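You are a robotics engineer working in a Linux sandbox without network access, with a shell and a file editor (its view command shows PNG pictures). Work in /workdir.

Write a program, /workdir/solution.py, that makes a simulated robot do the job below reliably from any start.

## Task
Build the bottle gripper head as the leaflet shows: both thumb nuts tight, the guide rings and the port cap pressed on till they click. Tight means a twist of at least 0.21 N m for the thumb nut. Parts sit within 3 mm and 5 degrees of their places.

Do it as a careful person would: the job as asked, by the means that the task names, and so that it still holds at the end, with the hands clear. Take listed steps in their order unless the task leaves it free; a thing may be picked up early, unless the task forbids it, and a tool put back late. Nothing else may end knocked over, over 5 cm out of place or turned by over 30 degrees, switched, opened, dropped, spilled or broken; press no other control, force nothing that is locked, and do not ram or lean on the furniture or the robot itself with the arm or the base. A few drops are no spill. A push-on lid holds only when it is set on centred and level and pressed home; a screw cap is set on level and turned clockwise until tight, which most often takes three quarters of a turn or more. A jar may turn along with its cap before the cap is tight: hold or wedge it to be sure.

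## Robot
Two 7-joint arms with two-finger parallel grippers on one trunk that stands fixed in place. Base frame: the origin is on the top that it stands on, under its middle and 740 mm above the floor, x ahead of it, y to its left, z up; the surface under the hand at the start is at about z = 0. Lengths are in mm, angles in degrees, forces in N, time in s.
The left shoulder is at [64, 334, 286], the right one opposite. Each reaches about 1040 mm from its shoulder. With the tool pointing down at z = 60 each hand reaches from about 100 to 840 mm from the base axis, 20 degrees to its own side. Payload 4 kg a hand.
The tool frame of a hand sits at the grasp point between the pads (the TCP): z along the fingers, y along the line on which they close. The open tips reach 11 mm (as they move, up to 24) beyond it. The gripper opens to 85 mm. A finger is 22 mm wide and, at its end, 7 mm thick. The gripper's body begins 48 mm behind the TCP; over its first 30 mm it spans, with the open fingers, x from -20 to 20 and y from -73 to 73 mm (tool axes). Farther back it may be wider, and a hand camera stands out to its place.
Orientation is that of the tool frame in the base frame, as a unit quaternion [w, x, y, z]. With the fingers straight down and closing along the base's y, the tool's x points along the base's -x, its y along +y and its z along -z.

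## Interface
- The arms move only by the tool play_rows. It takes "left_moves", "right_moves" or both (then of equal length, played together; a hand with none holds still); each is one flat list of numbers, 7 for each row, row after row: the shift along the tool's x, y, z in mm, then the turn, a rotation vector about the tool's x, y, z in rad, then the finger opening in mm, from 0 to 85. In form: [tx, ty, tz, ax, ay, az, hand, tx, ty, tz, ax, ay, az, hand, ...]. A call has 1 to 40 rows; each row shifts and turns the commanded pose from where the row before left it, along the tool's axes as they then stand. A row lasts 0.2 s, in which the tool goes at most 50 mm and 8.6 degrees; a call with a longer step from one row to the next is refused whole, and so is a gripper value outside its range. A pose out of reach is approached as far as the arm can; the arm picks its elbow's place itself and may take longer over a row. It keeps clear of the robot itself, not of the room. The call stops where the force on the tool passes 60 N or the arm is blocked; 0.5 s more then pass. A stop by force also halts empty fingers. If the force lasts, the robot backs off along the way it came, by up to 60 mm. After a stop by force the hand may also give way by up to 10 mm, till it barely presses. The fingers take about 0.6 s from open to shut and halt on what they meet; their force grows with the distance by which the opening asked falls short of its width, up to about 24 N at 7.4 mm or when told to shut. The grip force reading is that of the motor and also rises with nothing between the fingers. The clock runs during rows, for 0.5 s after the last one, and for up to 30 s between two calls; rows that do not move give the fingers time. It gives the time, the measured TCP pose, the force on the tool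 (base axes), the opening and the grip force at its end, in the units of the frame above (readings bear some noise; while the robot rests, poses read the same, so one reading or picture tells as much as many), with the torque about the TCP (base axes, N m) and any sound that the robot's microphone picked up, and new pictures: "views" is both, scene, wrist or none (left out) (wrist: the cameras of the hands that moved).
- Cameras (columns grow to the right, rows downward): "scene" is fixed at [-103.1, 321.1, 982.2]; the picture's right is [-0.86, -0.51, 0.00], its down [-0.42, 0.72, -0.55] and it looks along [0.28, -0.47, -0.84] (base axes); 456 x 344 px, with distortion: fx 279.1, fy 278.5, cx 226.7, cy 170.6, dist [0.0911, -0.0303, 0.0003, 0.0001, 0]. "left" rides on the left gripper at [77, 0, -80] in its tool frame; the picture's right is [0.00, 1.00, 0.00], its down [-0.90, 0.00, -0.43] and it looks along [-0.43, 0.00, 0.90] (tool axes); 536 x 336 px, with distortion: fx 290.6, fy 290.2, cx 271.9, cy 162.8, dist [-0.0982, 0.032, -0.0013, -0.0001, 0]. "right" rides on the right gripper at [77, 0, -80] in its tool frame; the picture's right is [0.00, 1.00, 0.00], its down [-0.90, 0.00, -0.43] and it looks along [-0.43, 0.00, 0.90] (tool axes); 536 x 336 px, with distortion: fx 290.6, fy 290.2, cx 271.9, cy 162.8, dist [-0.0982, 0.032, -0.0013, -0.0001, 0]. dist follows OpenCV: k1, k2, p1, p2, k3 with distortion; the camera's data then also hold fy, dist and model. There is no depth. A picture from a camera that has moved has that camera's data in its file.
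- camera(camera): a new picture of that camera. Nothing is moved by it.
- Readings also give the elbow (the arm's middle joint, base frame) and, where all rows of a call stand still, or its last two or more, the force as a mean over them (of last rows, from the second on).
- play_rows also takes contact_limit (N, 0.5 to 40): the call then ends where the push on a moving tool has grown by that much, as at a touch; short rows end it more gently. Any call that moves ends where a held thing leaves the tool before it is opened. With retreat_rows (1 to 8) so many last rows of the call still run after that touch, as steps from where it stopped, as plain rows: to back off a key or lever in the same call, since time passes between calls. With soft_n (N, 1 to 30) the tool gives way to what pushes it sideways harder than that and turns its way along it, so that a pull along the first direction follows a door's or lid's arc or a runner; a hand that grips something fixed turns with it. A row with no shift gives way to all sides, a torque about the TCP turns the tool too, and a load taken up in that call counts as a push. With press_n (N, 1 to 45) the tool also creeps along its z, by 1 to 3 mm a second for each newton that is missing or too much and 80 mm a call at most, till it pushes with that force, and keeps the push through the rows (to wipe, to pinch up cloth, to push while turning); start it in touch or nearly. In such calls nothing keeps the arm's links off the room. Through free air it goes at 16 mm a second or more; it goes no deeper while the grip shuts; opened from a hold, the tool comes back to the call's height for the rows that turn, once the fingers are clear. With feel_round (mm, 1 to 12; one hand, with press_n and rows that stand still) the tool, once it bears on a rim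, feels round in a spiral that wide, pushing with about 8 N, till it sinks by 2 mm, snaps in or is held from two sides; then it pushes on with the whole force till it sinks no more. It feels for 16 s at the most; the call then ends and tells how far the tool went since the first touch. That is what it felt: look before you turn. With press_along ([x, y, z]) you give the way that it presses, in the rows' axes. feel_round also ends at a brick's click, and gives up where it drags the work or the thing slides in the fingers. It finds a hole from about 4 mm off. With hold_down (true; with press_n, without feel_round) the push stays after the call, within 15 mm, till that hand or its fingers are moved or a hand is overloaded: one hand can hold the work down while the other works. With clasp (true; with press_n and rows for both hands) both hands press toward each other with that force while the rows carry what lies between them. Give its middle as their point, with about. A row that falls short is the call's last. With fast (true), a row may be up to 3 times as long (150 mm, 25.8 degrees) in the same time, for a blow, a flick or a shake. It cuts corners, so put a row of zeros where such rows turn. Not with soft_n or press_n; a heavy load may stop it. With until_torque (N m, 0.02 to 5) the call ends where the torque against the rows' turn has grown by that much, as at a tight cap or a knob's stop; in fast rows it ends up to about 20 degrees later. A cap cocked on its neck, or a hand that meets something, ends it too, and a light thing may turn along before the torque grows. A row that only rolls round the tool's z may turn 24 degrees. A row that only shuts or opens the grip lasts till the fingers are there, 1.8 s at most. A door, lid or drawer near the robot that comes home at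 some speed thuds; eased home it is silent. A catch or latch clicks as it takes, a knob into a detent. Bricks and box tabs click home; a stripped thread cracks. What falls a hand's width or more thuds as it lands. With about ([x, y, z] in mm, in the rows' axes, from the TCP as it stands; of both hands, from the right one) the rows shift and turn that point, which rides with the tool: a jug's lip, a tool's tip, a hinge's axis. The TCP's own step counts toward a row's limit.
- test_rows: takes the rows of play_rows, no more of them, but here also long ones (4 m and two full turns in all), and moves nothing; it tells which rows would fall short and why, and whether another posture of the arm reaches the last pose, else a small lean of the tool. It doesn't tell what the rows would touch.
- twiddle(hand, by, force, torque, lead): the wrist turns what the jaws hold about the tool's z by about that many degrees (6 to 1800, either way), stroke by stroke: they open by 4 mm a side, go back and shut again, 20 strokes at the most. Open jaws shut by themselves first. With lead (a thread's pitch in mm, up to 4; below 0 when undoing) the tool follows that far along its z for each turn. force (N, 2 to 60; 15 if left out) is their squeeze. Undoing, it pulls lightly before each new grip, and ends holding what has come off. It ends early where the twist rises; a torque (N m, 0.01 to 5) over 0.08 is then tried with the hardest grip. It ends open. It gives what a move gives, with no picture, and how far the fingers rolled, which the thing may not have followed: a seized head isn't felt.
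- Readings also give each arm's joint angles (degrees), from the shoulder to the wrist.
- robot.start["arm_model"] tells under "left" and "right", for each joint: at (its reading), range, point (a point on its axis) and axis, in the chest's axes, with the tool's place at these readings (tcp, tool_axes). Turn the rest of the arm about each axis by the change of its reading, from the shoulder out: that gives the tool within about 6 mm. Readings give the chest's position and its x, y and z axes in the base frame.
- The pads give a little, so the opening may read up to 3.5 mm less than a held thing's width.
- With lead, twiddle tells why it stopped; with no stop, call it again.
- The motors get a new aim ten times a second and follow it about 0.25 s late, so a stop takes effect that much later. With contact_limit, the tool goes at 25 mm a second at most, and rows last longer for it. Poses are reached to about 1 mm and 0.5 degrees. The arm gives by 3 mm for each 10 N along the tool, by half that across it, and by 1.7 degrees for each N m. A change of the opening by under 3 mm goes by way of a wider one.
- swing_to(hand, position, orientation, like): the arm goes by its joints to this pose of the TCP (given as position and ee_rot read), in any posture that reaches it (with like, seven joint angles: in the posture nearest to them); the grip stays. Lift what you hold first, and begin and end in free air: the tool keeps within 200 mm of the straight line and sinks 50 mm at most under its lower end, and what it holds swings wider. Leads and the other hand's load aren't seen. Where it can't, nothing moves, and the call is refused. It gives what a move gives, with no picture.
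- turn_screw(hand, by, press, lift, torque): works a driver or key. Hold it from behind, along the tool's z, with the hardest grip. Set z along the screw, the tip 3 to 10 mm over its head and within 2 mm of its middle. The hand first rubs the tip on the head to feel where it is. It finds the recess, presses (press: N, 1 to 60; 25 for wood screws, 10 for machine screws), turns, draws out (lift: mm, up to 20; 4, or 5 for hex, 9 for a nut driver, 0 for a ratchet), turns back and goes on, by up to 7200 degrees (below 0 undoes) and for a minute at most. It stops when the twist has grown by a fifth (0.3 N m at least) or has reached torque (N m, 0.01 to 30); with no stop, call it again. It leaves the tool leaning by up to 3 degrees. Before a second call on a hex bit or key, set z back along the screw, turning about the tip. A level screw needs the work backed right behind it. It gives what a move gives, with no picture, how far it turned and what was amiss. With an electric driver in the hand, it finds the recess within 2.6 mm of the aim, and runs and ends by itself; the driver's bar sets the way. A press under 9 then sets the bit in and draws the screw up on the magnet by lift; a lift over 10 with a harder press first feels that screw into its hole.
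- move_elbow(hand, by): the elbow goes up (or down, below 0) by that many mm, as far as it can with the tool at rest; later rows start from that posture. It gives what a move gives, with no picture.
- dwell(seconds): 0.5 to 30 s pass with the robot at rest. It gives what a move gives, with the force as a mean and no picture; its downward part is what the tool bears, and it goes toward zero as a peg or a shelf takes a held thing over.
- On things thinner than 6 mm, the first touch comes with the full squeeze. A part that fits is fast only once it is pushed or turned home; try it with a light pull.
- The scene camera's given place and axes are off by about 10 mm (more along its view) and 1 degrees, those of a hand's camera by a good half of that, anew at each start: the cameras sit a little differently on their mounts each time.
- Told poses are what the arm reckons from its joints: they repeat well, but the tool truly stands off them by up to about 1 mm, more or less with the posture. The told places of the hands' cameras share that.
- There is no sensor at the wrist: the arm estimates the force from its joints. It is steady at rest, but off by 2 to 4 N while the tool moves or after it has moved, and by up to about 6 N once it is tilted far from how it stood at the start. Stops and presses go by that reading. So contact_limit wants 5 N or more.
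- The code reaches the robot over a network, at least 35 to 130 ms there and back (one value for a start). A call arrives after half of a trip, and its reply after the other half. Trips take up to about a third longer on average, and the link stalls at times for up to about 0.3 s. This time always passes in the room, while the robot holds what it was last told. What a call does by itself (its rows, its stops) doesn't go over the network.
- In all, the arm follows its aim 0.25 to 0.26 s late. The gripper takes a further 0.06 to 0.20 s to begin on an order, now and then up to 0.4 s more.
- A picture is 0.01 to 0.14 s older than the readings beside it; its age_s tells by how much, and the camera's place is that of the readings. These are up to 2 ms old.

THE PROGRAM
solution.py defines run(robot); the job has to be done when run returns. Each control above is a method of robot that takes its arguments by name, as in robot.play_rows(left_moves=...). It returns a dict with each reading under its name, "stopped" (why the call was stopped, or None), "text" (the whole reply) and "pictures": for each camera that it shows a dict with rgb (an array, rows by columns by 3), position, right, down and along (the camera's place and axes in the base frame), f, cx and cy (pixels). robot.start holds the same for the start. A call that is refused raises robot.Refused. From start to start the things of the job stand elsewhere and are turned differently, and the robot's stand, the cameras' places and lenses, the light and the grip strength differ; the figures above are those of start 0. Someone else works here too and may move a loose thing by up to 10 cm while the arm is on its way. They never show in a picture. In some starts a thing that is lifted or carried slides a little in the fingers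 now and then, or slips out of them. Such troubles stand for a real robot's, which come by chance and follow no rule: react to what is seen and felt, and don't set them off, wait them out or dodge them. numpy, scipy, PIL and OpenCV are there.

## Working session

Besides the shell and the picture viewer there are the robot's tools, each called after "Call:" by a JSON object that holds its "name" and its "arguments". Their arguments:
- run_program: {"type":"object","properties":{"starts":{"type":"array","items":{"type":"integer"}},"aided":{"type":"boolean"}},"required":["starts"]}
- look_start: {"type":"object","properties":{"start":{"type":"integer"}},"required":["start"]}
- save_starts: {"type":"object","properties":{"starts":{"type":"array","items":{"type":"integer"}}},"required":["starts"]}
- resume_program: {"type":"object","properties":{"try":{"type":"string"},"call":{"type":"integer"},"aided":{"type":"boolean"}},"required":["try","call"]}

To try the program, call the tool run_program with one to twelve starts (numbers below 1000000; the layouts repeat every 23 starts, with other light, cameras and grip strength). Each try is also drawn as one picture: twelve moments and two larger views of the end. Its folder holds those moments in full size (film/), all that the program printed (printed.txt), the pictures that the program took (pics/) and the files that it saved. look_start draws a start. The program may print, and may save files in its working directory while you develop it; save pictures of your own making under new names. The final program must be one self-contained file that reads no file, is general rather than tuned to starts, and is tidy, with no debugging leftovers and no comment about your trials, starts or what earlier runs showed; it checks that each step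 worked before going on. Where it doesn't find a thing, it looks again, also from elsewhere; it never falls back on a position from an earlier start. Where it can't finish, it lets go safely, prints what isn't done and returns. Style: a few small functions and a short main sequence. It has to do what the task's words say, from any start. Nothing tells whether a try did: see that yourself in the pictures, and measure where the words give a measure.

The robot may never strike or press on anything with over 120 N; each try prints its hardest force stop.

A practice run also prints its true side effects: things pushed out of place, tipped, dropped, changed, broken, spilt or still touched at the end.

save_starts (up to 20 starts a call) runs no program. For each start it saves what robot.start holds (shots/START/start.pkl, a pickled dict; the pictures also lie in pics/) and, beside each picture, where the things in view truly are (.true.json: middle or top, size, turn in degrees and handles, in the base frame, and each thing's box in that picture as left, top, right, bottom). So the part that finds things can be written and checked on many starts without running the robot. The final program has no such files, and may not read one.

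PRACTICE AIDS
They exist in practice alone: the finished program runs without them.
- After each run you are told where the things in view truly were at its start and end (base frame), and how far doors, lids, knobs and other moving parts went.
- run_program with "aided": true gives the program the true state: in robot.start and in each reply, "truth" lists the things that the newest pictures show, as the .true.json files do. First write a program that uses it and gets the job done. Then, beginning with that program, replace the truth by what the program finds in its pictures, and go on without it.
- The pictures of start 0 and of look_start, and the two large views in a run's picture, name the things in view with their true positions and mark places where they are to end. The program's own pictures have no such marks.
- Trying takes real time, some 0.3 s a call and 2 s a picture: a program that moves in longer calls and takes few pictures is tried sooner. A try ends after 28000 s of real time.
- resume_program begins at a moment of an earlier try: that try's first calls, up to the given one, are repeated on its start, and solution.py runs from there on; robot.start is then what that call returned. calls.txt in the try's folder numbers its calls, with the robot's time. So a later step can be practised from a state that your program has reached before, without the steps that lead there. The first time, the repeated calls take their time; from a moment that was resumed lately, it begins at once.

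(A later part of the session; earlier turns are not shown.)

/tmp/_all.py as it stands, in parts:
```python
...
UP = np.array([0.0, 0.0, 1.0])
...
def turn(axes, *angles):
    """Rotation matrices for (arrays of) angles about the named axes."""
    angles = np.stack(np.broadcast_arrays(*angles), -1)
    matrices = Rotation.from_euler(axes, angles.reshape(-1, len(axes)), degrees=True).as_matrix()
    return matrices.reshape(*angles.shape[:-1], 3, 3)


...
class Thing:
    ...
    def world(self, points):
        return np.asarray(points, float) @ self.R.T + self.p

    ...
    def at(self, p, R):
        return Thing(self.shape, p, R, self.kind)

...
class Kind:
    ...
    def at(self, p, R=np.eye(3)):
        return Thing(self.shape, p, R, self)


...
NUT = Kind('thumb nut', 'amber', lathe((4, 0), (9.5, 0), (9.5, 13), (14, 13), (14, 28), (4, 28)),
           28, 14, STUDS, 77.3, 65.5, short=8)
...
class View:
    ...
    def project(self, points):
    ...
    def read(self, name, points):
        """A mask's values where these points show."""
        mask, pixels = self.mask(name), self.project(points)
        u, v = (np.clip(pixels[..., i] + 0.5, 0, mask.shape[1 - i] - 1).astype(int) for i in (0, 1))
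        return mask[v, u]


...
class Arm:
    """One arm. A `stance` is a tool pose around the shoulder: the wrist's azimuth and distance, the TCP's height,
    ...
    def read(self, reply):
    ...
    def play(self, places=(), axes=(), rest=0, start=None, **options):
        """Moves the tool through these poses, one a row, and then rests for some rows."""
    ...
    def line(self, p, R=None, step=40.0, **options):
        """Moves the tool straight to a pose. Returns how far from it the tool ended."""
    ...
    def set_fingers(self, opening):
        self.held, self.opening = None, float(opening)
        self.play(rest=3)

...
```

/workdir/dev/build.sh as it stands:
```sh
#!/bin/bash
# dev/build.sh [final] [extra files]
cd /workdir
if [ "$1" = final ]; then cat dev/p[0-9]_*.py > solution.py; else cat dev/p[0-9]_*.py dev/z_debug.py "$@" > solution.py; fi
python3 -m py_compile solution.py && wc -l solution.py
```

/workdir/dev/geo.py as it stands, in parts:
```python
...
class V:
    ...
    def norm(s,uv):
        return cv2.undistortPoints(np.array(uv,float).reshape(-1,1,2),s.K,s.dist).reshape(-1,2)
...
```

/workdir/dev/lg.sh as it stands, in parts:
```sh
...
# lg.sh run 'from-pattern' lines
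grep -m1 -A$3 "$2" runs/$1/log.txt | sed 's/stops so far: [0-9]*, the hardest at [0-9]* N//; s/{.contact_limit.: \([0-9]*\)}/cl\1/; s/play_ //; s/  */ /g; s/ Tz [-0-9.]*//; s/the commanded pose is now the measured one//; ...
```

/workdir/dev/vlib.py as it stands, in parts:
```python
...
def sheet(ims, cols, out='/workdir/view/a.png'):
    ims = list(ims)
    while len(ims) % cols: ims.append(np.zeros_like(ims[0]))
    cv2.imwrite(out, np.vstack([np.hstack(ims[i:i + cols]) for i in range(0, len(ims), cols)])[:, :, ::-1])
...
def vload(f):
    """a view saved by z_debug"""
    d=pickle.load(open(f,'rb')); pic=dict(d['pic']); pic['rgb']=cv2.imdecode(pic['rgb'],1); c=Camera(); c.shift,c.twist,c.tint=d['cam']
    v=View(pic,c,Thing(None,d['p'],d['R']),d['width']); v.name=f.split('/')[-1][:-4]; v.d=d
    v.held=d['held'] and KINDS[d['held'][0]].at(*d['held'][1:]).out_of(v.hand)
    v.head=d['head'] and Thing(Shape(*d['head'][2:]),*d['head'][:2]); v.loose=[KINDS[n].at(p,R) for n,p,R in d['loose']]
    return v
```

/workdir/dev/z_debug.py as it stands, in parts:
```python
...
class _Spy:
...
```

Call:
{"name": "resume_program", "arguments": {"try": "023_start16", "call": 295, "aided": true}}

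```text
start 16: the program ran to its end; ended at 880 s after 109 calls; force stops 0; side effects: none; picture: runs/026_start16/film.png
truly, at the start (base frame, mm): buffer ring middle [505.0, -29.0, 4.0], turned -125.0 degrees; gripper bell middle [411.0, 85.0, 35.0], turned -178.0 degrees; rubber liner middle [333.0, -646.0, 26.0], turned 127.0 degrees; buffer ring middle [165.0, -37.0, 4.0], turned -165.0 degrees; gripper bell middle [277.0, 34.0, 35.0], turned -94.0 degrees; rubber liner middle [217.0, -759.0, 26.0], turned -24.0 degrees; gripper bell middle [188.0, 210.0, 35.0], turned -130.0 degrees; rubber liner middle [490.0, -668.0, 26.0], turned -172.0 degrees; clamp plate middle [385.0, -166.0, 17.0], turned -88.0 degrees; guide ring middle [64.0, -434.0, 10.0], turned 83.0 degrees; guide ring middle [321.0, -514.0, 10.0], turned -150.0 degrees; guide ring middle [100.0, -701.0, 10.0], turned 79.0 degrees; thumb nut middle [167.0, -687.0, 14.0], turned -75.0 degrees; port cap middle [405.0, -597.0, 12.0], turned 108.0 degrees; leaflet middle [560.0, -321.0, 133.0], turned -97.0 degrees; dust mask middle [580.0, 220.0, 32.0], turned -96.0 degrees
truly, at the end (base frame, mm): gripper bell middle [265.0, -300.0, 88.0], turned -178.0 degrees; rubber liner middle [333.0, -646.0, 26.0], turned 127.0 degrees; gripper bell middle [264.0, -217.0, 88.0], turned -74.0 degrees; rubber liner middle [217.0, -759.0, 26.0], turned -24.0 degrees; gripper bell middle [264.0, -382.0, 88.0], turned -170.0 degrees; rubber liner middle [490.0, -668.0, 26.0], turned -172.0 degrees; clamp plate middle [265.0, -300.0, 62.0], turned -90.0 degrees; guide ring middle [64.0, -434.0, 10.0], turned 83.0 degrees; guide ring middle [321.0, -514.0, 10.0], turned -150.0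 degrees; guide ring middle [100.0, -701.0, 10.0], turned 79.0 degrees; thumb nut middle [265.0, -153.0, 79.0], turned 166.0 degrees; thumb nut middle [167.0, -687.0, 14.0], turned -75.0 degrees; port cap middle [405.0, -597.0, 12.0], turned 108.0 degrees; leaflet middle [560.0, -321.0, 133.0], turned -97.0 degrees
yaw [166.0]
grip 21.5 [-0.9, 1.1, -0.8] [ 265.  -152.6  104. ]
pull [-1.1, 1.3, -16.2] [ 265.1 -151.4  109.7] 27.5
pull rest [-2.2, 3.6, -16.2] [ 265.3 -151.4  110.4] 27.5
grip 21.5 [-2.9, 1.6, 0.1] [ 264.8 -153.7  109.9]
pull [-0.9, -1.8, -15.2] [ 264.8 -152.8  114. ] 27.5
pull rest [-0.9, -1.8, -15.3] [ 264.8 -152.8  114. ] 27.5
yaw [166.0]
after slip [166.0]
8 0.2 undone [167.0] stop 4 [167.0] [166.0]
8 0.25 undone [167.0] stop 2 [167.0] [167.0]
8 0.3 undone [167.0] stop . [167.0] [167.0]
8 0.35 undone [167.0] stop . [167.0] [167.0]
8 0.4 undone [167.0] stop . [167.0] [167.0]
4 0.25 undone [167.0] stop 3 [167.0] [167.0]
4 0.3 undone [167.0] stop . [167.0] [166.0]
4 0.35 undone [167.0] stop . [166.0] [166.0]
0.25 [166.0] [166.0] [113.67   0.06  -0.1 ] ['fingers rolled: 150.0', 'strokes: 2']
0.3 [166.0] [166.0] [113.83  -0.22   0.13] ['fingers rolled: 150.0', 'strokes: 2']
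0.35 [166.0] [166.0] [114.08  -0.1   -0.06] ['fingers rolled: 150.0', 'strokes: 2']
```

```bash
cd /workdir && grep -E "#(217|223|229|235|222|221|220|219|218) " runs/023_start16/log.txt | cut -c1-150; cat > /tmp/x1.py <<'E'

def run(robot):
    np.set_printoptions(precision=2, suppress=True, linewidth=220)
    arm = Arm(robot, 'left'); arm.opening = 40.
    p0, R0 = arm.hand.p.copy(), arm.hand.R.copy(); p0[2] = 103.5
    def go(steps, dz=0, **kw):
        rows = []
        for s in steps: rows += [0, 0, dz, 0, 0, float(np.radians(s)), arm.opening]
        d = robot.play_rows(left_moves=rows, **kw); arm.read(d); return d
    def yaw():
        d = robot.camera(camera='left'); return [(o['yaw'], o['centre'][2]) for o in d['truth'] if o['name'] == 'thumb nut' and o['centre'][2] > 50][0]
    def stroke(steps, shift=(0, 0, 0), tilt=0):
        """turns about the nut's axis with the hand shifted (tool axes)"""
        a = np.r_[0, np.cumsum(steps)]
        R = R0 @ turn('z', a) @ turn('x', tilt); p = p0 + R @ np.array(shift, float)
        arm.line(p0 if shift[1] else p[0], R[0]); arm.set_fingers(0)
        if shift[1]: arm.line(p[0], R[0])
        arm.play(p[1:], R[1:], start=(p[0], R[0])); b = _S['last']
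        if shift[1]: arm.line(p0)
        arm.set_fingers(40); e = _S['last']
        return '%.2f w%.1f F%s %s' % (b['left_ft_torque'][2] - e['left_ft_torque'][2], b['left_grip_width'], np.array(b['left_ft_force']) @ R[-1], yaw())
    robot = arm.robot = _Spy(robot)
    print('yaw', yaw())
    for i in range(14): print(i, stroke([6] * 4 + [3, 2] + [1] * 6))
    for name, steps, kw in (('fast', [24] * 5, None), ('x13', [4] * 6 + [1] * 6, dict(shift=(13, 0, 0))), ('x15', [4] * 6 + [1] * 6, dict(shift=(15, 0, 0))), ('y4', [4] * 6 + [1] * 6, dict(shift=(0, 4, 0))), 
                            ('tilt4', [4] * 6 + [1] * 6, dict(tilt=4)), ('deep', [4] * 6 + [1] * 6, dict(shift=(0, 0, 10))), ('y7', [4] * 6 + [1] * 6, dict(shift=(0, 7, 0)))):
        for i in range(2):
            if kw is None:
                arm.line(p0, R0); arm.set_fingers(0); go(steps); arm.set_fingers(40); print(name, yaw())
            else: print(name, stroke(steps, **kw))
E
dev/build.sh /tmp/x1.py
```

```text
 481.7    #217 l play_ 1 {'contact_limit': 8} [ 264.1 -152.3  105.8] [-96.2   0.2   0. ] w 40.3 F [-0.8  0.2 -0.7] Tz 0.06 j3 27  
 483.3    #218 l play_ 3  [ 265.  -152.1  105.8] [-96.    0.1   0.1] w 27.2 F [ 0.6  0.3 -0.4] Tz 0.0 j3 27  
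 485.4    #219 l play_ 8 {'until_torque': 0.23} [ 265.2 -152.   105.7] [-104.     0.1    0.1] w 27.2 F [0.2 0.8 1.3] Tz -0.04 j3 25  
 490.8    #220 l play_ 24  [ 264.6 -153.5  105.1] [63.9 -0.5 -0.2] w 27.2 F [ 2.  -1.9  0. ] Tz -0.09 j3 -25  
 492.1    #221 l play_ 3  [ 264.5 -152.2  105.3] [63.9 -0.5 -0.2] w 40.8 F [-0.2 -0.1 -0.1] Tz -0.23 j3 -25  
 497.8    #222 l play_ 26  [ 264.8 -152.2  104.8] [-103.6   -0.3   -0. ] w 40.8 F [-0.8  1.2 -0.9] Tz -0.16 j3 25  
 498.6    #223 l play_ 1 {'contact_limit': 8} [ 264.5 -152.5  105.1] [-96.2  -0.2  -0.1] w 40.8 F [-1.3  1.6 -1.3] Tz -0.27 j3 27  
 515.5    #229 l play_ 1 {'contact_limit': 8} [ 265.3 -151.5  103.8] [-96.    0.   -0.2] w 40.0 F [-0.9  0.4 -1.2] Tz -0.06 j3 26  
 532.9    #235 l play_ 2 {'contact_limit': 8} [ 264.4 -152.1  103.7] [-96.2   0.1   0.1] w 39.7 F [ 0.   0.9 -1.3] Tz -0.09 j3 27  
1225 solution.py
```

Call:
{"name": "resume_program", "arguments": {"try": "023_start16", "call": 223, "aided": true}}

```text
start 16: the program ran to its end; ended at 718 s after 149 calls; force stops 0; side effects: none; picture: runs/027_start16/film.png
truly, at the start (base frame, mm): buffer ring middle [505.0, -29.0, 4.0], turned -125.0 degrees; gripper bell middle [411.0, 85.0, 35.0], turned -178.0 degrees; rubber liner middle [333.0, -646.0, 26.0], turned 127.0 degrees; buffer ring middle [165.0, -37.0, 4.0], turned -165.0 degrees; gripper bell middle [277.0, 34.0, 35.0], turned -94.0 degrees; rubber liner middle [217.0, -759.0, 26.0], turned -24.0 degrees; gripper bell middle [188.0, 210.0, 35.0], turned -130.0 degrees; rubber liner middle [490.0, -668.0, 26.0], turned -172.0 degrees; clamp plate middle [385.0, -166.0, 17.0], turned -88.0 degrees; guide ring middle [64.0, -434.0, 10.0], turned 83.0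 degrees; guide ring middle [321.0, -514.0, 10.0], turned -150.0 degrees; guide ring middle [100.0, -701.0, 10.0], turned 79.0 degrees; thumb nut middle [167.0, -687.0, 14.0], turned -75.0 degrees; port cap middle [405.0, -597.0, 12.0], turned 108.0 degrees; leaflet middle [560.0, -321.0, 133.0], turned -97.0 degrees; dust mask middle [580.0, 220.0, 32.0], turned -96.0 degrees
truly, at the end (base frame, mm): gripper bell middle [265.0, -300.0, 88.0], turned -178.0 degrees; rubber liner middle [333.0, -646.0, 26.0], turned 127.0 degrees; gripper bell middle [264.0, -217.0, 88.0], turned -74.0 degrees; rubber liner middle [217.0, -759.0, 26.0], turned -24.0 degrees; gripper bell middle [264.0, -382.0, 88.0], turned -170.0 degrees; rubber liner middle [490.0, -668.0, 26.0], turned -172.0 degrees; clamp plate middle [265.0, -300.0, 62.0], turned -90.0 degrees; guide ring middle [64.0, -434.0, 10.0], turned 83.0 degrees; guide ring middle [321.0, -514.0, 10.0], turned -150.0 degrees; guide ring middle [100.0, -701.0, 10.0], turned 79.0 degrees; thumb nut middle [265.0, -153.0, 79.0], turned 171.0 degrees; thumb nut middle [167.0, -687.0, 14.0], turned -75.0 degrees; port cap middle [405.0, -597.0, 12.0], turned 108.0 degrees; leaflet middle [560.0, -321.0, 133.0], turned -97.0 degrees
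yaw (-11.0, 80.0)
0 0.07 w28.0 F[2.15 1.71 0.7 ] (-47.0, 80.0)
1 0.05 w27.2 F[-0.89  1.57  1.29] (-83.0, 80.0)
2 0.00 w27.2 F[ 0.91 -0.93  0.71] (-118.0, 80.0)
3 0.00 w27.5 F[1.51 1.74 1.1 ] (-151.0, 79.0)
4 0.23 w27.2 F[2.3  1.58 1.1 ] (-177.0, 79.0)
5 0.14 w28.0 F[ 1.46 -1.67  0.91] (172.0, 79.0)
6 0.04 w28.0 F[0.82 2.47 1.79] (171.0, 79.0)
7 0.11 w28.0 F[1.13 2.07 0.9 ] (171.0, 79.0)
8 0.09 w28.0 F[ 0.38 -3.38 -1.49] (171.0, 79.0)
9 0.14 w28.0 F[1.4  2.23 1.8 ] (171.0, 79.0)
10 0.22 w28.0 F[1.28 1.93 1.  ] (170.0, 79.0)
11 0.23 w28.0 F[0.51 2.87 0.89] (170.0, 79.0)
12 0.04 w28.0 F[1.83 1.2  2.4 ] (170.0, 79.0)
13 0.24 w28.0 F[0.52 1.67 2.  ] (170.0, 79.0)
fast (169.0, 79.0)
fast (168.0, 79.0)
x13 -0.13 w0.0 F[16.05 -6.01 -2.33] (168.0, 79.0)
x13 0.28 w27.5 F[1.56 1.46 0.6 ] (168.0, 79.0)
x15 -0.03 w0.0 F[ 1.05 -1.26  1.51] (168.0, 79.0)
x15 0.03 w0.0 F[13.2  -9.25 -2.23] (168.0, 79.0)
y4 0.07 w26.4 F[-14.52  -0.06  -0.14] (-174.0, 79.0)
y4 0.12 w28.0 F[ 1.1  -5.63 -0.78] (174.0, 79.0)
tilt4 -0.01 w28.5 F[-0.97 -2.5   0.28] (173.0, 79.0)
tilt4 0.12 w28.5 F[2.18 3.94 1.02] (173.0, 79.0)
deep 0.17 w27.5 F[-0.01 -0.86  0.  ] (172.0, 79.0)
deep -0.01 w27.5 F[1.83 2.01 1.  ] (171.0, 79.0)
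y7 0.25 w28.0 F[-1.59 -8.12  1.92] (171.0, 79.0)
y7 0.30 w28.0 F[ -4.28 -16.43  -3.35] (171.0, 79.0)
```

```bash
cd /workdir && sed 's/stops so far: [0-9]*, the hardest at [0-9]* N//; s/  */ /g' runs/027_start16/log.txt | cut -c1-200 | sed -n 57,100p
```

```text
 606.0 #72 l play_ 5 [ 264.3 -152.4 103.3] [-96. -0.15 -0.17] w 40.3 F [-0.4 0.1 -0.3] Tz -0.21 j3 27 
 607.4 #73 l play_ 3 [ 265. -152.5 103.6] [-96. -0.15 -0.17] w 28.0 F [0.9 0.4 0. ] Tz -0.24 j3 27 
 609.3 #74 l play_ 5 [ 264.3 -152.4 104.1] [144.47 0.29 -0.15] w 27.5 F [-1.1 3.5 1.7] Tz 0.14 j3 -57 
 610.6 #75 l play_ 3 [ 264.2 -152.6 103.1] [144. 0.29 -0.15] w 40.3 F [-0.3 1.1 -0.1] Tz 0.04 j3 -57 
 614.2 #77 l play_ 15 [ 264.4 -152.2 103.2] [-96. -0.06 -0.41] w 40.3 F [-1.5 1.3 -0.7] Tz -0.01 j3 -25 
 615.7 #78 l play_ 3 [ 265.2 -152.5 103.7] [-95.68 0.01 -0.16] w 28.0 F [ 1.1 1.2 -0.6] Tz 0.09 j3 -25 
 618.0 #79 l play_ 5 [ 264.7 -152.5 105.1] [144. 0.62 -0.04] w 27.5 F [-1.7 2.5 2.8] Tz -0.05 j3 -78 
 619.7 #80 l play_ 3 [ 264.4 -152.5 104.1] [144. 0.47 0.03] w 40.3 F [-1.2 0.4 -0.1] Tz -0.17 j3 -78 
 623.3 #82 l play_ 15 [ 266.3 -139.6 103.6] [-95.84 -0.16 -0.01] w 40.3 F [-1.1 0.9 -1. ] Tz 0.16 j3 -38 
 624.9 #83 l play_ 3 [ 266.1 -139.7 103.9] [-96.32 -0.16 -0.01] w 26.9 F [-1.7 1.3 1.8] Tz 0.06 j3 -38 
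 627.8 #84 l play_ 12 [ 278.9 -132.8 102.4] [-125.75 -0.98 -0.4 ] w 0.0 F [ 4.6 16.5 2.4] Tz -0.1 j3 -40 
 629.8 #85 l play_ 3 [ 279. -132.5 102.4] [-125.75 -1.08 -0.35] w 40.0 F [-1.4 0.6 -0.9] Tz 0.03 j3 -40 
 631.2 #87 l play_ 4 [ 259.8 -149. 105.3] [-96.32 0.67 -0.45] w 40.0 F [ 1.5 1.7 -1.5] Tz -0.18 j3 -27 
 632.7 #88 l play_ 3 [ 265.3 -149.7 105.7] [-96.16 0.89 -0.03] w 28.0 F [ 7.2 -2. -1.3] Tz -0.17 j3 -27 
 635.6 #89 l play_ 12 [ 266.2 -150.8 105.3] [-126.15 0.72 0.15] w 27.5 F [ 2.1 0.4 -0.6] Tz 0.03 j3 -30 
 637.0 #90 l play_ 3 [ 265.1 -150.5 105.1] [-126.61 0.56 0.1 ] w 40.3 F [ 0. 1. -2.4] Tz -0.25 j3 -30 
 638.4 #92 l play_ 4 [ 267.2 -137.9 103.1] [-95.84 0.02 -0.32] w 40.3 F [ 0.2 0.8 -1.7] Tz -0.26 j3 -21 
 639.9 #93 l play_ 3 [ 266.8 -137.8 103. ] [-96. 0.02 -0.32] w 25.6 F [-1.3 1.1 -2.2] Tz -0.34 j3 -21 
 642.8 #94 l play_ 12 [ 275.8 -130.6 101.6] [-124.06 -0.75 -1.16] w 0.0 F [-0.4 1.6 -1.5] Tz -0.07 j3 -27 STOP stopped in row 12 (left hand): the held thing left the tool; the commanded pose is now th
 644.3 #95 l play_ 3 [ 275.9 -130.7 101.5] [-124.06 -0.69 -1.06] w 40.0 F [ 0.7 0.5 -1.6] Tz -0.04 j3 -27 
 645.7 #97 l play_ 4 [ 265.3 -137.8 103.5] [-96.08 -0.16 -0.01] w 40.0 F [ 0.8 1.3 -2. ] Tz -0.17 j3 -19 
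 647.3 #98 l play_ 3 [ 266.6 -137.7 103.7] [-96.16 -0.01 0.16] w 25.6 F [ 2.3 1.8 -1.8] Tz -0.17 j3 -19 
 650.2 #99 l play_ 12 [ 275.2 -130.7 102.2] [-125.85 -0.88 -0.97] w 0.0 F [ 0.3 16.1 2.3] Tz -0.15 j3 -26 
 652.6 #100 l play_ 3 [ 275.1 -130. 101.9] [-125.91 -1.09 -1.12] w 40.0 F [-1.4 1.2 -2.4] Tz -0.18 j3 -26 
 654.0 #102 l play_ 4 [ 262.7 -162.6 105.4] [-96. 0.81 0.04] w 40.0 F [ 0. 2.9 -1.2] Tz -0.16 j3 -17 
 655.5 #103 l play_ 3 [ 264. -162.9 105.8] [-96. 0.8 0.2] w 27.5 F [ 2.2 1.6 -1.3] Tz -0.17 j3 -17 
 656.3 #104 l play_ 1 [ 263.9 -162.4 105.9] [-96.65 1.52 0.33] w 27.5 F [ -1.1 -14. -1.5] Tz -0.09 j3 -17 
 659.2 #105 l play_ 12 [ 256.8 -163.8 106.1] [-126.87 1.33 -0.15] w 26.4 F [ -8.6 -11.7 0.1] Tz -0.03 j3 -26 
 659.9 #106 l play_ 1 [ 258.1 -161.9 106. ] [-127.8 2.66 0.23] w 27.2 F [-15.7 -26.4 -0.9] Tz -0.28 j3 -26 
 661.3 #107 l play_ 3 [ 274.3 -143.5 100.9] [-126.25 0.05 0.1 ] w 40.3 F [-0.4 1.8 -1.7] Tz -0.1 j3 -25 
 662.8 #109 l play_ 4 [ 264.4 -152.2 103.6] [-96.16 -0.06 -0.41] w 40.3 F [ 0.7 0.6 -1.3] Tz -0.24 j3 -18 
 664.4 #110 l play_ 3 [ 265. -152.6 104.2] [-96.16 0.02 -0.32] w 27.2 F [ 2.5 -0.2 -0.8] Tz -0.25 j3 -18 
 665.1 #111 l play_ 1 [ 265. -152.7 104.2] [-96.33 -0.55 -0.27] w 27.2 F [-2.2 1. 1.2] Tz -0.23 j3 -18 
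 668.2 #112 l play_ 12 [ 263.7 -155.1 103.6] [-126. -0.67 -0.56] w 28.0 F [-3.9 4.2 0.8] Tz -0.1 j3 -25 
 668.9 #113 l play_ 1 [ 263.7 -155. 103.6] [-126.15 -0.41 -0.56] w 28.0 F [-5.1 -0.3 0.1] Tz -0.13 j3 -26 
 670.7 #114 l play_ 3 [ 263.7 -155. 103.5] [-126.15 -0.41 -0.56] w 40.3 F [ 0.2 2.1 -1.6] Tz -0.22 j3 -26 
 672.0 #116 l play_ 4 [ 269.1 -150.3 102.9] [-96.01 -0.37 -3.83] w 40.3 F [-0.2 0.9 -1.2] Tz -0.15 j3 -18 
 673.4 #117 l play_ 3 [ 266.8 -149.9 103. ] [-96.25 -0.19 -3.99] w 28.8 F [-1.5 2.5 0. ] Tz -0.21 j3 -19 
 676.3 #118 l play_ 12 [ 268.2 -150.3 103.4] [-125.85 -0.29 -3.59] w 28.5 F [-2.6 0.7 -0.1] Tz -0.19 j3 -26 
 677.7 #119 l play_ 3 [ 269.3 -149.9 103. ] [-125.86 -0.34 -4.2 ] w 39.7 F [ 0. 1.4 -1.3] Tz -0.18 j3 -26 
 679.1 #121 l play_ 4 [ 265.1 -152.4 103.1] [-96.09 -0.03 -3.98] w 39.7 F [-0.5 1.2 -1.7] Tz -0.18 j3 -20 
 680.6 #122 l play_ 3 [ 266.3 -152.4 103.3] [-96. 0.11 -3.65] w 28.5 F [ 1.9 0.3 -1.7] Tz -0.18 j3 -20 
 683.5 #123 l play_ 12 [ 266.5 -152.7 103.8] [-126.11 -0.18 -3.38] w 28.5 F [ 4.4 -0.5 -1.3] Tz 0.1 j3 -26 
 684.9 #124 l play_ 3 [ 264.4 -152.2 103.6] [-126.11 -0.18 -3.89] w 40.8 F [ 1.1 0. -1.5] Tz -0.02 j3 -26 
```

```bash
cd /workdir
python3 - <<'E'
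exec(open('dev/vlib.py').read())
import re
ims=[]
for run in ('023_start16','023_start7'):
    for f in sorted(glob.glob(f'runs/{run}/v*.pkl')):
        v=vload(f)
        if v.d['tag']=='tighten' or (v.held and v.held.kind is NUT):
            t=v.held or NUT.at(min((v.head.world(s+8*UP) for s in NUT.seats),key=lambda p:np.linalg.norm(p-v.hand.p)))
            c=v.project(t.world([0,0,14])); A=np.array([[4,0,200-4*c[0]],[0,4,200-4*c[1]]])
            ims.append(cv2.warpAffine(v.rgb,A,(400,400),flags=cv2.INTER_CUBIC))
sheet(ims[:6],3)
E
```

```text
(no output)
```

View /workdir/view/a.png

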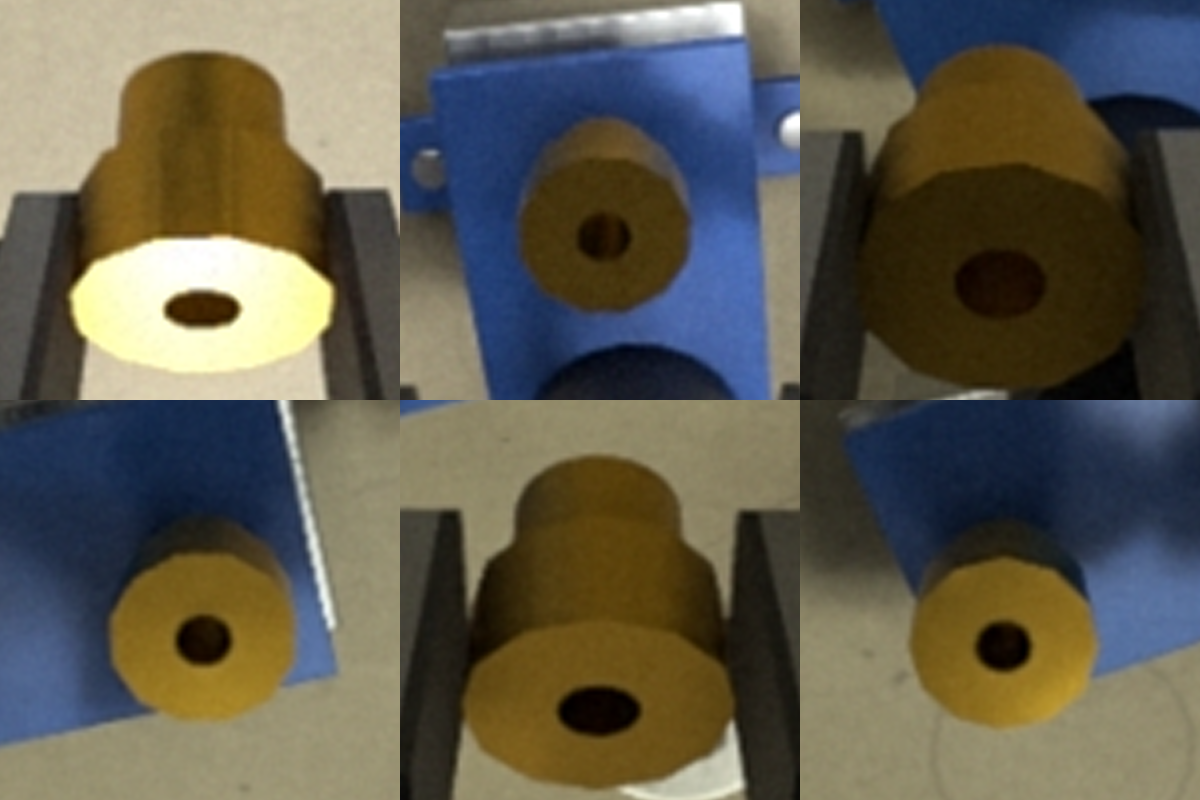

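```bash
cd /workdir && cat > /tmp/x1.py <<'E'

def run(robot):
    np.set_printoptions(precision=2, suppress=True, linewidth=220)
    arm = Arm(robot, 'left'); arm.opening = 40.
    p0, R0 = arm.hand.p.copy(), arm.hand.R.copy(); p0[2] = 103.5
    def go(steps, dz=0, **kw):
        rows = []
        for s in steps: rows += [0, 0, dz, 0, 0, float(np.radians(s)), arm.opening]
        d = robot.play_rows(left_moves=rows, **kw); arm.read(d); return d
    def yaw():
        d = robot.camera(camera='left'); return [o['yaw'] for o in d['truth'] if o['name'] == 'thumb nut' and o['centre'][2] > 50][0]
    arm.line(p0, R0); arm.set_fingers(0); go([6] * 19); arm.set_fingers(40); arm.line(p0, R0); arm.set_fingers(0)
    for i in range(44):
        d = go([0.75] * 4); e = robot.dwell(seconds=0.5); 
        print(3 * i + 3, 'Tz %.2f %.2f' % (d['left_ft_torque'][2], e['left_ft_torque'][2]), 'w', d['left_grip_width'], 'f', d['left_finger_force'], 'yaw', yaw(), end=' | ' if i % 2 == 0 else '\n')
    arm.set_fingers(40)
    for i in range(4):
        d = go([0.75] * 4); print('free', d['left_ft_torque'][2])
E
dev/build.sh /tmp/x1.py
```

```text
1213 solution.py
```

Call:
{"name": "resume_program", "arguments": {"try": "023_start16", "call": 223, "aided": true}}

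```text
start 16: the program ran to its end; ended at 626 s after 143 calls; force stops 0; side effects: none; picture: runs/028_start16/film.png
truly, at the start (base frame, mm): buffer ring middle [505.0, -29.0, 4.0], turned -125.0 degrees; gripper bell middle [411.0, 85.0, 35.0], turned -178.0 degrees; rubber liner middle [333.0, -646.0, 26.0], turned 127.0 degrees; buffer ring middle [165.0, -37.0, 4.0], turned -165.0 degrees; gripper bell middle [277.0, 34.0, 35.0], turned -94.0 degrees; rubber liner middle [217.0, -759.0, 26.0], turned -24.0 degrees; gripper bell middle [188.0, 210.0, 35.0], turned -130.0 degrees; rubber liner middle [490.0, -668.0, 26.0], turned -172.0 degrees; clamp plate middle [385.0, -166.0, 17.0], turned -88.0 degrees; guide ring middle [64.0, -434.0, 10.0], turned 83.0 degrees; guide ring middle [321.0, -514.0, 10.0], turned -150.0 degrees; guide ring middle [100.0, -701.0, 10.0], turned 79.0 degrees; thumb nut middle [167.0, -687.0, 14.0], turned -75.0 degrees; port cap middle [405.0, -597.0, 12.0], turned 108.0 degrees; leaflet middle [560.0, -321.0, 133.0], turned -97.0 degrees; dust mask middle [580.0, 220.0, 32.0], turned -96.0 degrees
truly, at the end (base frame, mm): gripper bell middle [265.0, -300.0, 88.0], turned -178.0 degrees; rubber liner middle [333.0, -646.0, 26.0], turned 127.0 degrees; gripper bell middle [264.0, -217.0, 88.0], turned -74.0 degrees; rubber liner middle [217.0, -759.0, 26.0], turned -24.0 degrees; gripper bell middle [264.0, -382.0, 88.0], turned -170.0 degrees; rubber liner middle [490.0, -668.0, 26.0], turned -172.0 degrees; clamp plate middle [265.0, -300.0, 62.0], turned -90.0 degrees; guide ring middle [64.0, -434.0, 10.0], turned 83.0 degrees; guide ring middle [321.0, -514.0, 10.0], turned -150.0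 degrees; guide ring middle [100.0, -701.0, 10.0], turned 79.0 degrees; thumb nut middle [265.0, -153.0, 79.0], turned 169.0 degrees; thumb nut middle [167.0, -687.0, 14.0], turned -75.0 degrees; port cap middle [405.0, -597.0, 12.0], turned 108.0 degrees; leaflet middle [560.0, -321.0, 133.0], turned -97.0 degrees
3 Tz -0.03 -0.06 w 28.0 f 21.6 yaw -129.0 | 6 Tz -0.04 -0.08 w 28.0 f 21.6 yaw -132.0
9 Tz 0.00 0.01 w 28.0 f 21.8 yaw -135.0 | 12 Tz 0.04 0.05 w 28.0 f 21.7 yaw -138.0
15 Tz -0.10 -0.10 w 28.0 f 21.9 yaw -141.0 | 18 Tz -0.11 -0.12 w 28.0 f 22.4 yaw -144.0
21 Tz -0.08 -0.08 w 28.0 f 21.3 yaw -147.0 | 24 Tz -0.14 -0.16 w 28.0 f 21.3 yaw -150.0
27 Tz -0.13 -0.10 w 28.0 f 21.5 yaw -153.0 | 30 Tz -0.14 -0.14 w 28.0 f 21.6 yaw -156.0
33 Tz -0.14 -0.15 w 28.0 f 21.3 yaw -159.0 | 36 Tz -0.20 -0.19 w 28.0 f 21.7 yaw -162.0
39 Tz -0.22 -0.25 w 28.0 f 21.4 yaw -165.0 | 42 Tz -0.08 -0.10 w 28.0 f 21.7 yaw -168.0
45 Tz 0.01 -0.01 w 28.0 f 22.3 yaw -170.0 | 48 Tz 0.01 -0.01 w 28.0 f 21.1 yaw -173.0
51 Tz 0.04 0.02 w 28.0 f 21.5 yaw -176.0 | 54 Tz 0.05 0.02 w 28.0 f 21.7 yaw -179.0
57 Tz -0.02 -0.08 w 28.0 f 21.6 yaw -180.0 | 60 Tz -0.18 -0.19 w 27.5 f 22.0 yaw -180.0
63 Tz -0.21 -0.21 w 27.5 f 22.4 yaw -180.0 | 66 Tz -0.29 -0.28 w 27.2 f 21.3 yaw -180.0
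69 Tz -0.13 -0.20 w 27.2 f 21.7 yaw 179.0 | 72 Tz -0.23 -0.29 w 27.2 f 22.1 yaw 177.0
75 Tz 0.01 -0.11 w 27.2 f 21.8 yaw 175.0 | 78 Tz 0.14 0.08 w 27.2 f 21.7 yaw 173.0
81 Tz 0.26 0.23 w 27.2 f 22.2 yaw 171.0 | 84 Tz 0.08 0.02 w 27.5 f 22.0 yaw 171.0
87 Tz 0.16 0.08 w 27.5 f 21.9 yaw 170.0 | 90 Tz 0.04 0.11 w 28.0 f 21.5 yaw 170.0
93 Tz -0.05 -0.21 w 28.0 f 21.8 yaw 170.0 | 96 Tz -0.12 -0.16 w 28.0 f 21.7 yaw 170.0
99 Tz -0.05 -0.16 w 28.0 f 21.7 yaw 170.0 | 102 Tz -0.09 -0.13 w 27.5 f 21.9 yaw 170.0
105 Tz -0.18 -0.21 w 27.5 f 21.6 yaw 170.0 | 108 Tz -0.07 -0.09 w 27.2 f 22.0 yaw 170.0
111 Tz 0.00 -0.21 w 27.2 f 21.4 yaw 170.0 | 114 Tz 0.03 -0.06 w 27.2 f 22.1 yaw 169.0
117 Tz -0.10 -0.23 w 27.5 f 21.9 yaw 169.0 | 120 Tz 0.06 -0.09 w 27.5 f 21.8 yaw 169.0
123 Tz 0.11 -0.13 w 28.0 f 21.6 yaw 169.0 | 126 Tz -0.03 0.03 w 28.0 f 22.0 yaw 169.0
129 Tz 0.03 -0.16 w 28.0 f 21.7 yaw 169.0 | 132 Tz -0.05 -0.06 w 27.5 f 21.7 yaw 169.0
free -0.17
free -0.04
free -0.02
free -0.07
```

```bash
cd /workdir && cat runs/028_start16/printed.txt | head -0; ls shots | head -50 | tr '\n' ' '
```

```text
0 1 10 11 12 13 14 15 16 17 18 19 2 20 21 22 23 24 25 26 27 28 29 3 30 31 32 33 34 35 36 37 38 39 4 5 6 7 8 9 
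```

```bash
cd /workdir
grep -c crack runs/02[13]_start*/log.txt | tr '\n' ' '; echo; tail -32 runs/023_start7/log.txt | sed 's/stops so far: [0-9]*, the hardest at [0-9]* N//; s/  */ /g' | cut -c1-330; echo; tail -30 runs/023_start9/log.txt | sed 's/  */ /g' | cut -c1-250; grep -n -B6 -m3 "no free way" runs/023_start5/log.txt | sed 's/  */ /g' | cut -c1-220
```

```text
runs/021_start0/log.txt:0 runs/021_start11/log.txt:0 runs/021_start13/log.txt:0 runs/021_start16/log.txt:0 runs/021_start2/log.txt:0 runs/021_start22/log.txt:0 runs/021_start4/log.txt:0 runs/021_start7/log.txt:0 runs/021_start8/log.txt:0 runs/021_start9/log.txt:0 runs/023_start0/log.txt:0 runs/023_start11/log.txt:0 runs/023_start16/log.txt:0 runs/023_start2/log.txt:0 runs/023_start22/log.txt:0 runs/023_start4/log.txt:0 runs/023_start5/log.txt:0 runs/023_start7/log.txt:0 runs/023_start8/log.txt:0 runs/023_start9/log.txt:0 
1107.3 TROUBLE in pick the right arm fell short of its way
1107.3 plan -> (<port cap [ 96.8 -127.5 0. ] [0. 0. 0.]>, left, <port cap [ 0. 0. 34.8] [180. 0. 180.]>, None) cpu 0.7
1107.3 PICK (<port cap [ 96.8 -127.5 0. ] [0. 0. 0.]>, left, <port cap [ 0. 0. 34.8] [180. 0. 180.]>)
1109.0 #469 r play_ 8 [ 329.6 -583.8 352.9] [123.5 5.6 0.5] w 64.8 F [-1.3 -0.5 1. ] Tz -0.25 j3 -87 right hand out of reach, approached as far as the arm can: row 1 (row 1: joint 1 at its end (1 is at the shoulder); short by 36.0 mm and 4.0 degrees)
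1109.7 #470 r play_ 8 [ 317. -587.9 355.6] [121.9 5.2 0.6] w 64.8 F [-1.6 -0.4 0.6] Tz -0.25 j3 -92 right hand out of reach, approached as far as the arm can: row 1 (row 1: joint 1 at its end (1 is at the shoulder); short by 24.0 mm and 3.0 degrees)
1109.7 TROUBLE in pick the right arm fell short of its way
1109.7 plan -> (<port cap [ 96.8 -127.5 0. ] [0. 0. 0.]>, left, <port cap [ 0. 0. 34.8] [180. 0. 180.]>, None) cpu 0.6
1109.7 PICK (<port cap [ 96.8 -127.5 0. ] [0. 0. 0.]>, left, <port cap [ 0. 0. 34.8] [180. 0. 180.]>)
1111.2 #471 r play_ 7 [ 314.9 -590.9 357. ] [121.5 4.6 0.7] w 64.8 F [-0.8 -0.8 1.1] Tz -0.19 j3 -92 right hand out of reach, approached as far as the arm can: row 1 (row 1: joint 1 at its end (1 is at the shoulder); short by 38.0 mm and 4.0 degrees)
1112.0 #472 r play_ 7 [ 297.4 -597.1 360.8] [119.5 3.7 1.1] w 64.8 F [-0.8 -0.1 1.9] Tz -0.21 j3 -90 right hand out of reach, approached as far as the arm can: row 1 (row 1: joint 1 at its end (1 is at the shoulder); short by 20.0 mm and 2.0 degrees)
1112.0 TROUBLE in pick the right arm fell short of its way
1112.0 plan -> (<port cap [ 96.8 -127.5 0. ] [0. 0. 0.]>, left, <port cap [ 4.9 0. 35.6] [180. -7. 180.]>, None) cpu 0.6
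1112.0 PICK (<port cap [ 96.8 -127.5 0. ] [0. 0. 0.]>, left, <port cap [ 4.9 0. 35.6] [180. -7. 180.]>)
1113.5 #473 r play_ 7 [ 295.1 -599.3 361.5] [119.1 3.5 1.3] w 64.8 F [-0.2 -0.3 0.9] Tz -0.09 j3 -88 right hand out of reach, approached as far as the arm can: row 1 (row 1: joint 1 at its end (1 is at the shoulder); short by 35.0 mm and 4.0 degrees)
1114.2 #474 r play_ 7 [ 284.3 -602.2 363.5] [118. 3. 1.4] w 64.8 F [-1. -0.8 1.4] Tz -0.19 j3 -86 right hand out of reach, approached as far as the arm can: row 1 (row 1: joint 1 at its end (1 is at the shoulder); short by 25.0 mm and 3.0 degrees)
1114.2 TROUBLE in pick the right arm fell short of its way
1114.2 plan -> (<port cap [ 96.8 -127.5 0. ] [0. 0. 0.]>, left, <port cap [-4.9 0. 35.6] [180. 7. 180.]>, None) cpu 0.6
1114.2 PICK (<port cap [ 96.8 -127.5 0. ] [0. 0. 0.]>, left, <port cap [-4.9 0. 35.6] [180. 7. 180.]>)
1115.8 #475 r play_ 6 [ 280.7 -604.1 364.6] [117.3 2.6 1.5] w 64.8 F [-0.8 0.6 1.5] Tz -0.04 j3 -84 right hand out of reach, approached as far as the arm can: row 1 (row 1: joint 1 at its end (1 is at the shoulder); short by 37.0 mm and 4.0 degrees)
1116.5 #476 r play_ 6 [ 272.4 -607.6 367.3] [116.4 2. 1.1] w 64.8 F [-1.5 -0.3 1.4] Tz -0.07 j3 -86 right hand out of reach, approached as far as the arm can: row 1 (row 1: joint 1 at its end (1 is at the shoulder); short by 31.0 mm and 4.0 degrees)
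1116.5 TROUBLE in pick the right arm fell short of its way
1116.5 plan -> (<port cap [ 96.8 -127.5 0. ] [0. 0. 0.]>, left, <port cap [ 0. 0. 34.8] [180. 0. 180.]>, None) cpu 0.6
1116.5 PICK (<port cap [ 96.8 -127.5 0. ] [0. 0. 0.]>, left, <port cap [ 0. 0. 34.8] [180. 0. 180.]>)
1118.0 #477 r play_ 6 [ 270.5 -610.9 368.2] [115.8 1.5 1.2] w 64.8 F [-1.3 -0.1 1.9] Tz -0.12 j3 -86 right hand out of reach, approached as far as the arm can: row 1 (row 1: joint 1 at its end (1 is at the shoulder); short by 36.0 mm and 4.0 degrees)
1118.7 #478 r play_ 6 [ 261.6 -612.4 369.7] [115. 1.5 1.2] w 64.8 F [-0.6 -0.8 1.4] Tz -0.14 j3 -88 right hand out of reach, approached as far as the arm can: row 1 (row 1: joint 1 at its end (1 is at the shoulder); short by 29.0 mm and 3.0 degrees)
1118.7 TROUBLE in pick the right arm fell short of its way
1118.7 plan -> (<port cap [ 96.8 -127.5 0. ] [0. 0. 0.]>, left, <port cap [ 4.9 0. 35.6] [180. -7. 180.]>, None) cpu 0.6
1118.7 PICK (<port cap [ 96.8 -127.5 0. ] [0. 0. 0.]>, left, <port cap [ 4.9 0. 35.6] [180. -7. 180.]>)
1120.2 #479 r play_ 6 [ 259.9 -614. 370.6] [115. 1. 1.4] w 64.8 F [ 0.2 -0.5 1.8] Tz -0.08 j3 -92 right hand out of reach, approached as far as the arm can: row 1 (row 1: joint 1 at its end (1 is at the shoulder); short by 34.0 mm and 4.0 degrees)
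1121.0 #480 r play_ 6 [ 250.5 -618.5 373.9] [113.7 0.5 1.4] w 64.8 F [-1.8 -0.3 0.6] Tz -0.15 j3 -88 right hand out of reach, approached as far as the arm can: row 1 (row 1: joint 1 at its end (1 is at the shoulder); short by 25.0 mm and 3.0 degrees)
1121.0 TROUBLE in pick the right arm fell short of its way
1121.0 TROUBLE in mount a port cap could not be fitted

1071.8 TROUBLE in pick the right arm has no free way
1071.8 plan -> (<guide ring [199.7 244.3 0. ] [0. 0. 0.]>, right, <guide ring [-2.3 19.2 34.4] [180. 14. 180.]>, None) cpu 24.7
1071.8 PICK (<guide ring [199.7 244.3 0. ] [0. 0. 0.]>, right, <guide ring [-2.3 19.2 34.4] [180. 14. 180.]>)
1071.8 TROUBLE in route the right arm has no free way
1071.8 TROUBLE in pick the right arm has no free way
1071.8 plan -> (<guide ring [199.7 244.3 0. ] [0. 0. 0.]>, right, <guide ring [-2.3 19.2 34.4] [180. 14. 180.]>, None) cpu 21.7
1071.8 PICK (<guide ring [199.7 244.3 0. ] [0. 0. 0.]>, right, <guide ring [-2.3 19.2 34.4] [180. 14. 180.]>)
1071.8 TROUBLE in route the right arm has no free way
1071.8 TROUBLE in pick the right arm has no free way
1071.8 plan -> (<guide ring [199.7 244.3 0. ] [0. 0. 0.]>, right, <guide ring [-2.3 19.2 34.4] [180. 14. 180.]>, None) cpu 29.4
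1071.8 PICK (<guide ring [199.7 244.3 0. ] [0. 0. 0.]>, right, <guide ring [-2.3 19.2 34.4] [180. 14. 180.]>)
1071.8 TROUBLE in route the right arm has no free way
1071.8 TROUBLE in pick the right arm has no free way
1071.8 plan -> (<guide ring [199.7 244.3 0. ] [0. 0. 0.]>, right, <guide ring [ 0. 19.2 32. ] [180. 0. 180.]>, None) cpu 28.8
1071.8 PICK (<guide ring [199.7 244.3 0. ] [0. 0. 0.]>, right, <guide ring [ 0. 19.2 32. ] [180. 0. 180.]>)
1071.8 TROUBLE in route the right arm has no free way
1071.8 TROUBLE in pick the right arm has no free way
1071.8 plan -> (<guide ring [199.7 244.3 0. ] [0. 0. 0.]>, right, <guide ring [-2.3 19.2 34.4] [180. 14. 180.]>, None) cpu 30.3
1071.8 PICK (<guide ring [199.7 244.3 0. ] [0. 0. 0.]>, right, <guide ring [-2.3 19.2 34.4] [180. 14. 180.]>)
1071.8 TROUBLE in route the right arm has no free way
1071.8 TROUBLE in pick the right arm has no free way
1071.8 plan -> (<guide ring [199.7 244.3 0. ] [0. 0. 0.]>, right, <guide ring [-4.2 19.2 35.3] [180. 22. 180.]>, None) cpu 116.7
1071.8 PICK (<guide ring [199.7 244.3 0. ] [0. 0. 0.]>, right, <guide ring [-4.2 19.2 35.3] [180. 22. 180.]>)
1071.8 TROUBLE in route the right arm has no free way
1071.8 TROUBLE in pick the right arm has no free way
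1071.8 plan -> (<guide ring [199.7 244.3 0. ] [0. 0. 0.]>, right, <guide ring [-2.3 19.2 34.4] [180. 14. 180.]>, None) cpu 112.4
1071.8 PICK (<guide ring [199.7 244.3 0. ] [0. 0. 0.]>, right, <guide ring [-2.3 19.2 34.4] [180. 14. 180.]>)
1071.8 TROUBLE in route the right arm has no free way
1071.8 TROUBLE in pick the right arm has no free way
1071.8 TROUBLE in mount a guide ring could not be fitted
476- 877.3 #394 l play_ 11 {'contact_limit': 8} [215.9 332.7 148.6] [-180. 13.9 -0.4] w 36.5 F [ 0.2 -0.6 0. ] Tz 0.1 j3 -47 
477- 878.7 #395 l play_ 3 [215.9 332.7 148.6] [-180. 13.9 -0.2] w 46.3 F [ 0.4 -0.4 -0.1] Tz 0.1 j3 -47 
478- 879.9 #396 l play_ 3 [217. 333.8 219.3] [-180. 14. -0.4] w 46.3 F [ 0.6 0. -0.6] Tz 0.01 j3 -46 
479- 879.9 MOUNT (rubber liner, [82.5 0. 71.5])
480- 879.9 plan -> (<rubber liner [ 55.9 -194. 0. ] [0. 0. 0.]>, left, <rubber liner [14.4 0. 60.7] [180. -14. 180.]>, None) cpu 0.4
481- 879.9 PICK (<rubber liner [ 55.9 -194. 0. ] [0. 0. 0.]>, left, <rubber liner [14.4 0. 60.7] [180. -14. 180.]>)
482: 879.9 TROUBLE in route the left arm has no free way
483: 879.9 TROUBLE in pick the left arm has no free way
484- 879.9 plan -> (<rubber liner [ 55.9 -194. 0. ] [0. 0. 0.]>, left, <rubber liner [14.4 0. 60.7] [180. -14. 180.]>, None) cpu 0.4
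485- 879.9 PICK (<rubber liner [ 55.9 -194. 0. ] [0. 0. 0.]>, left, <rubber liner [14.4 0. 60.7] [180. -14. 180.]>)
486: 879.9 TROUBLE in route the left arm has no free way
```

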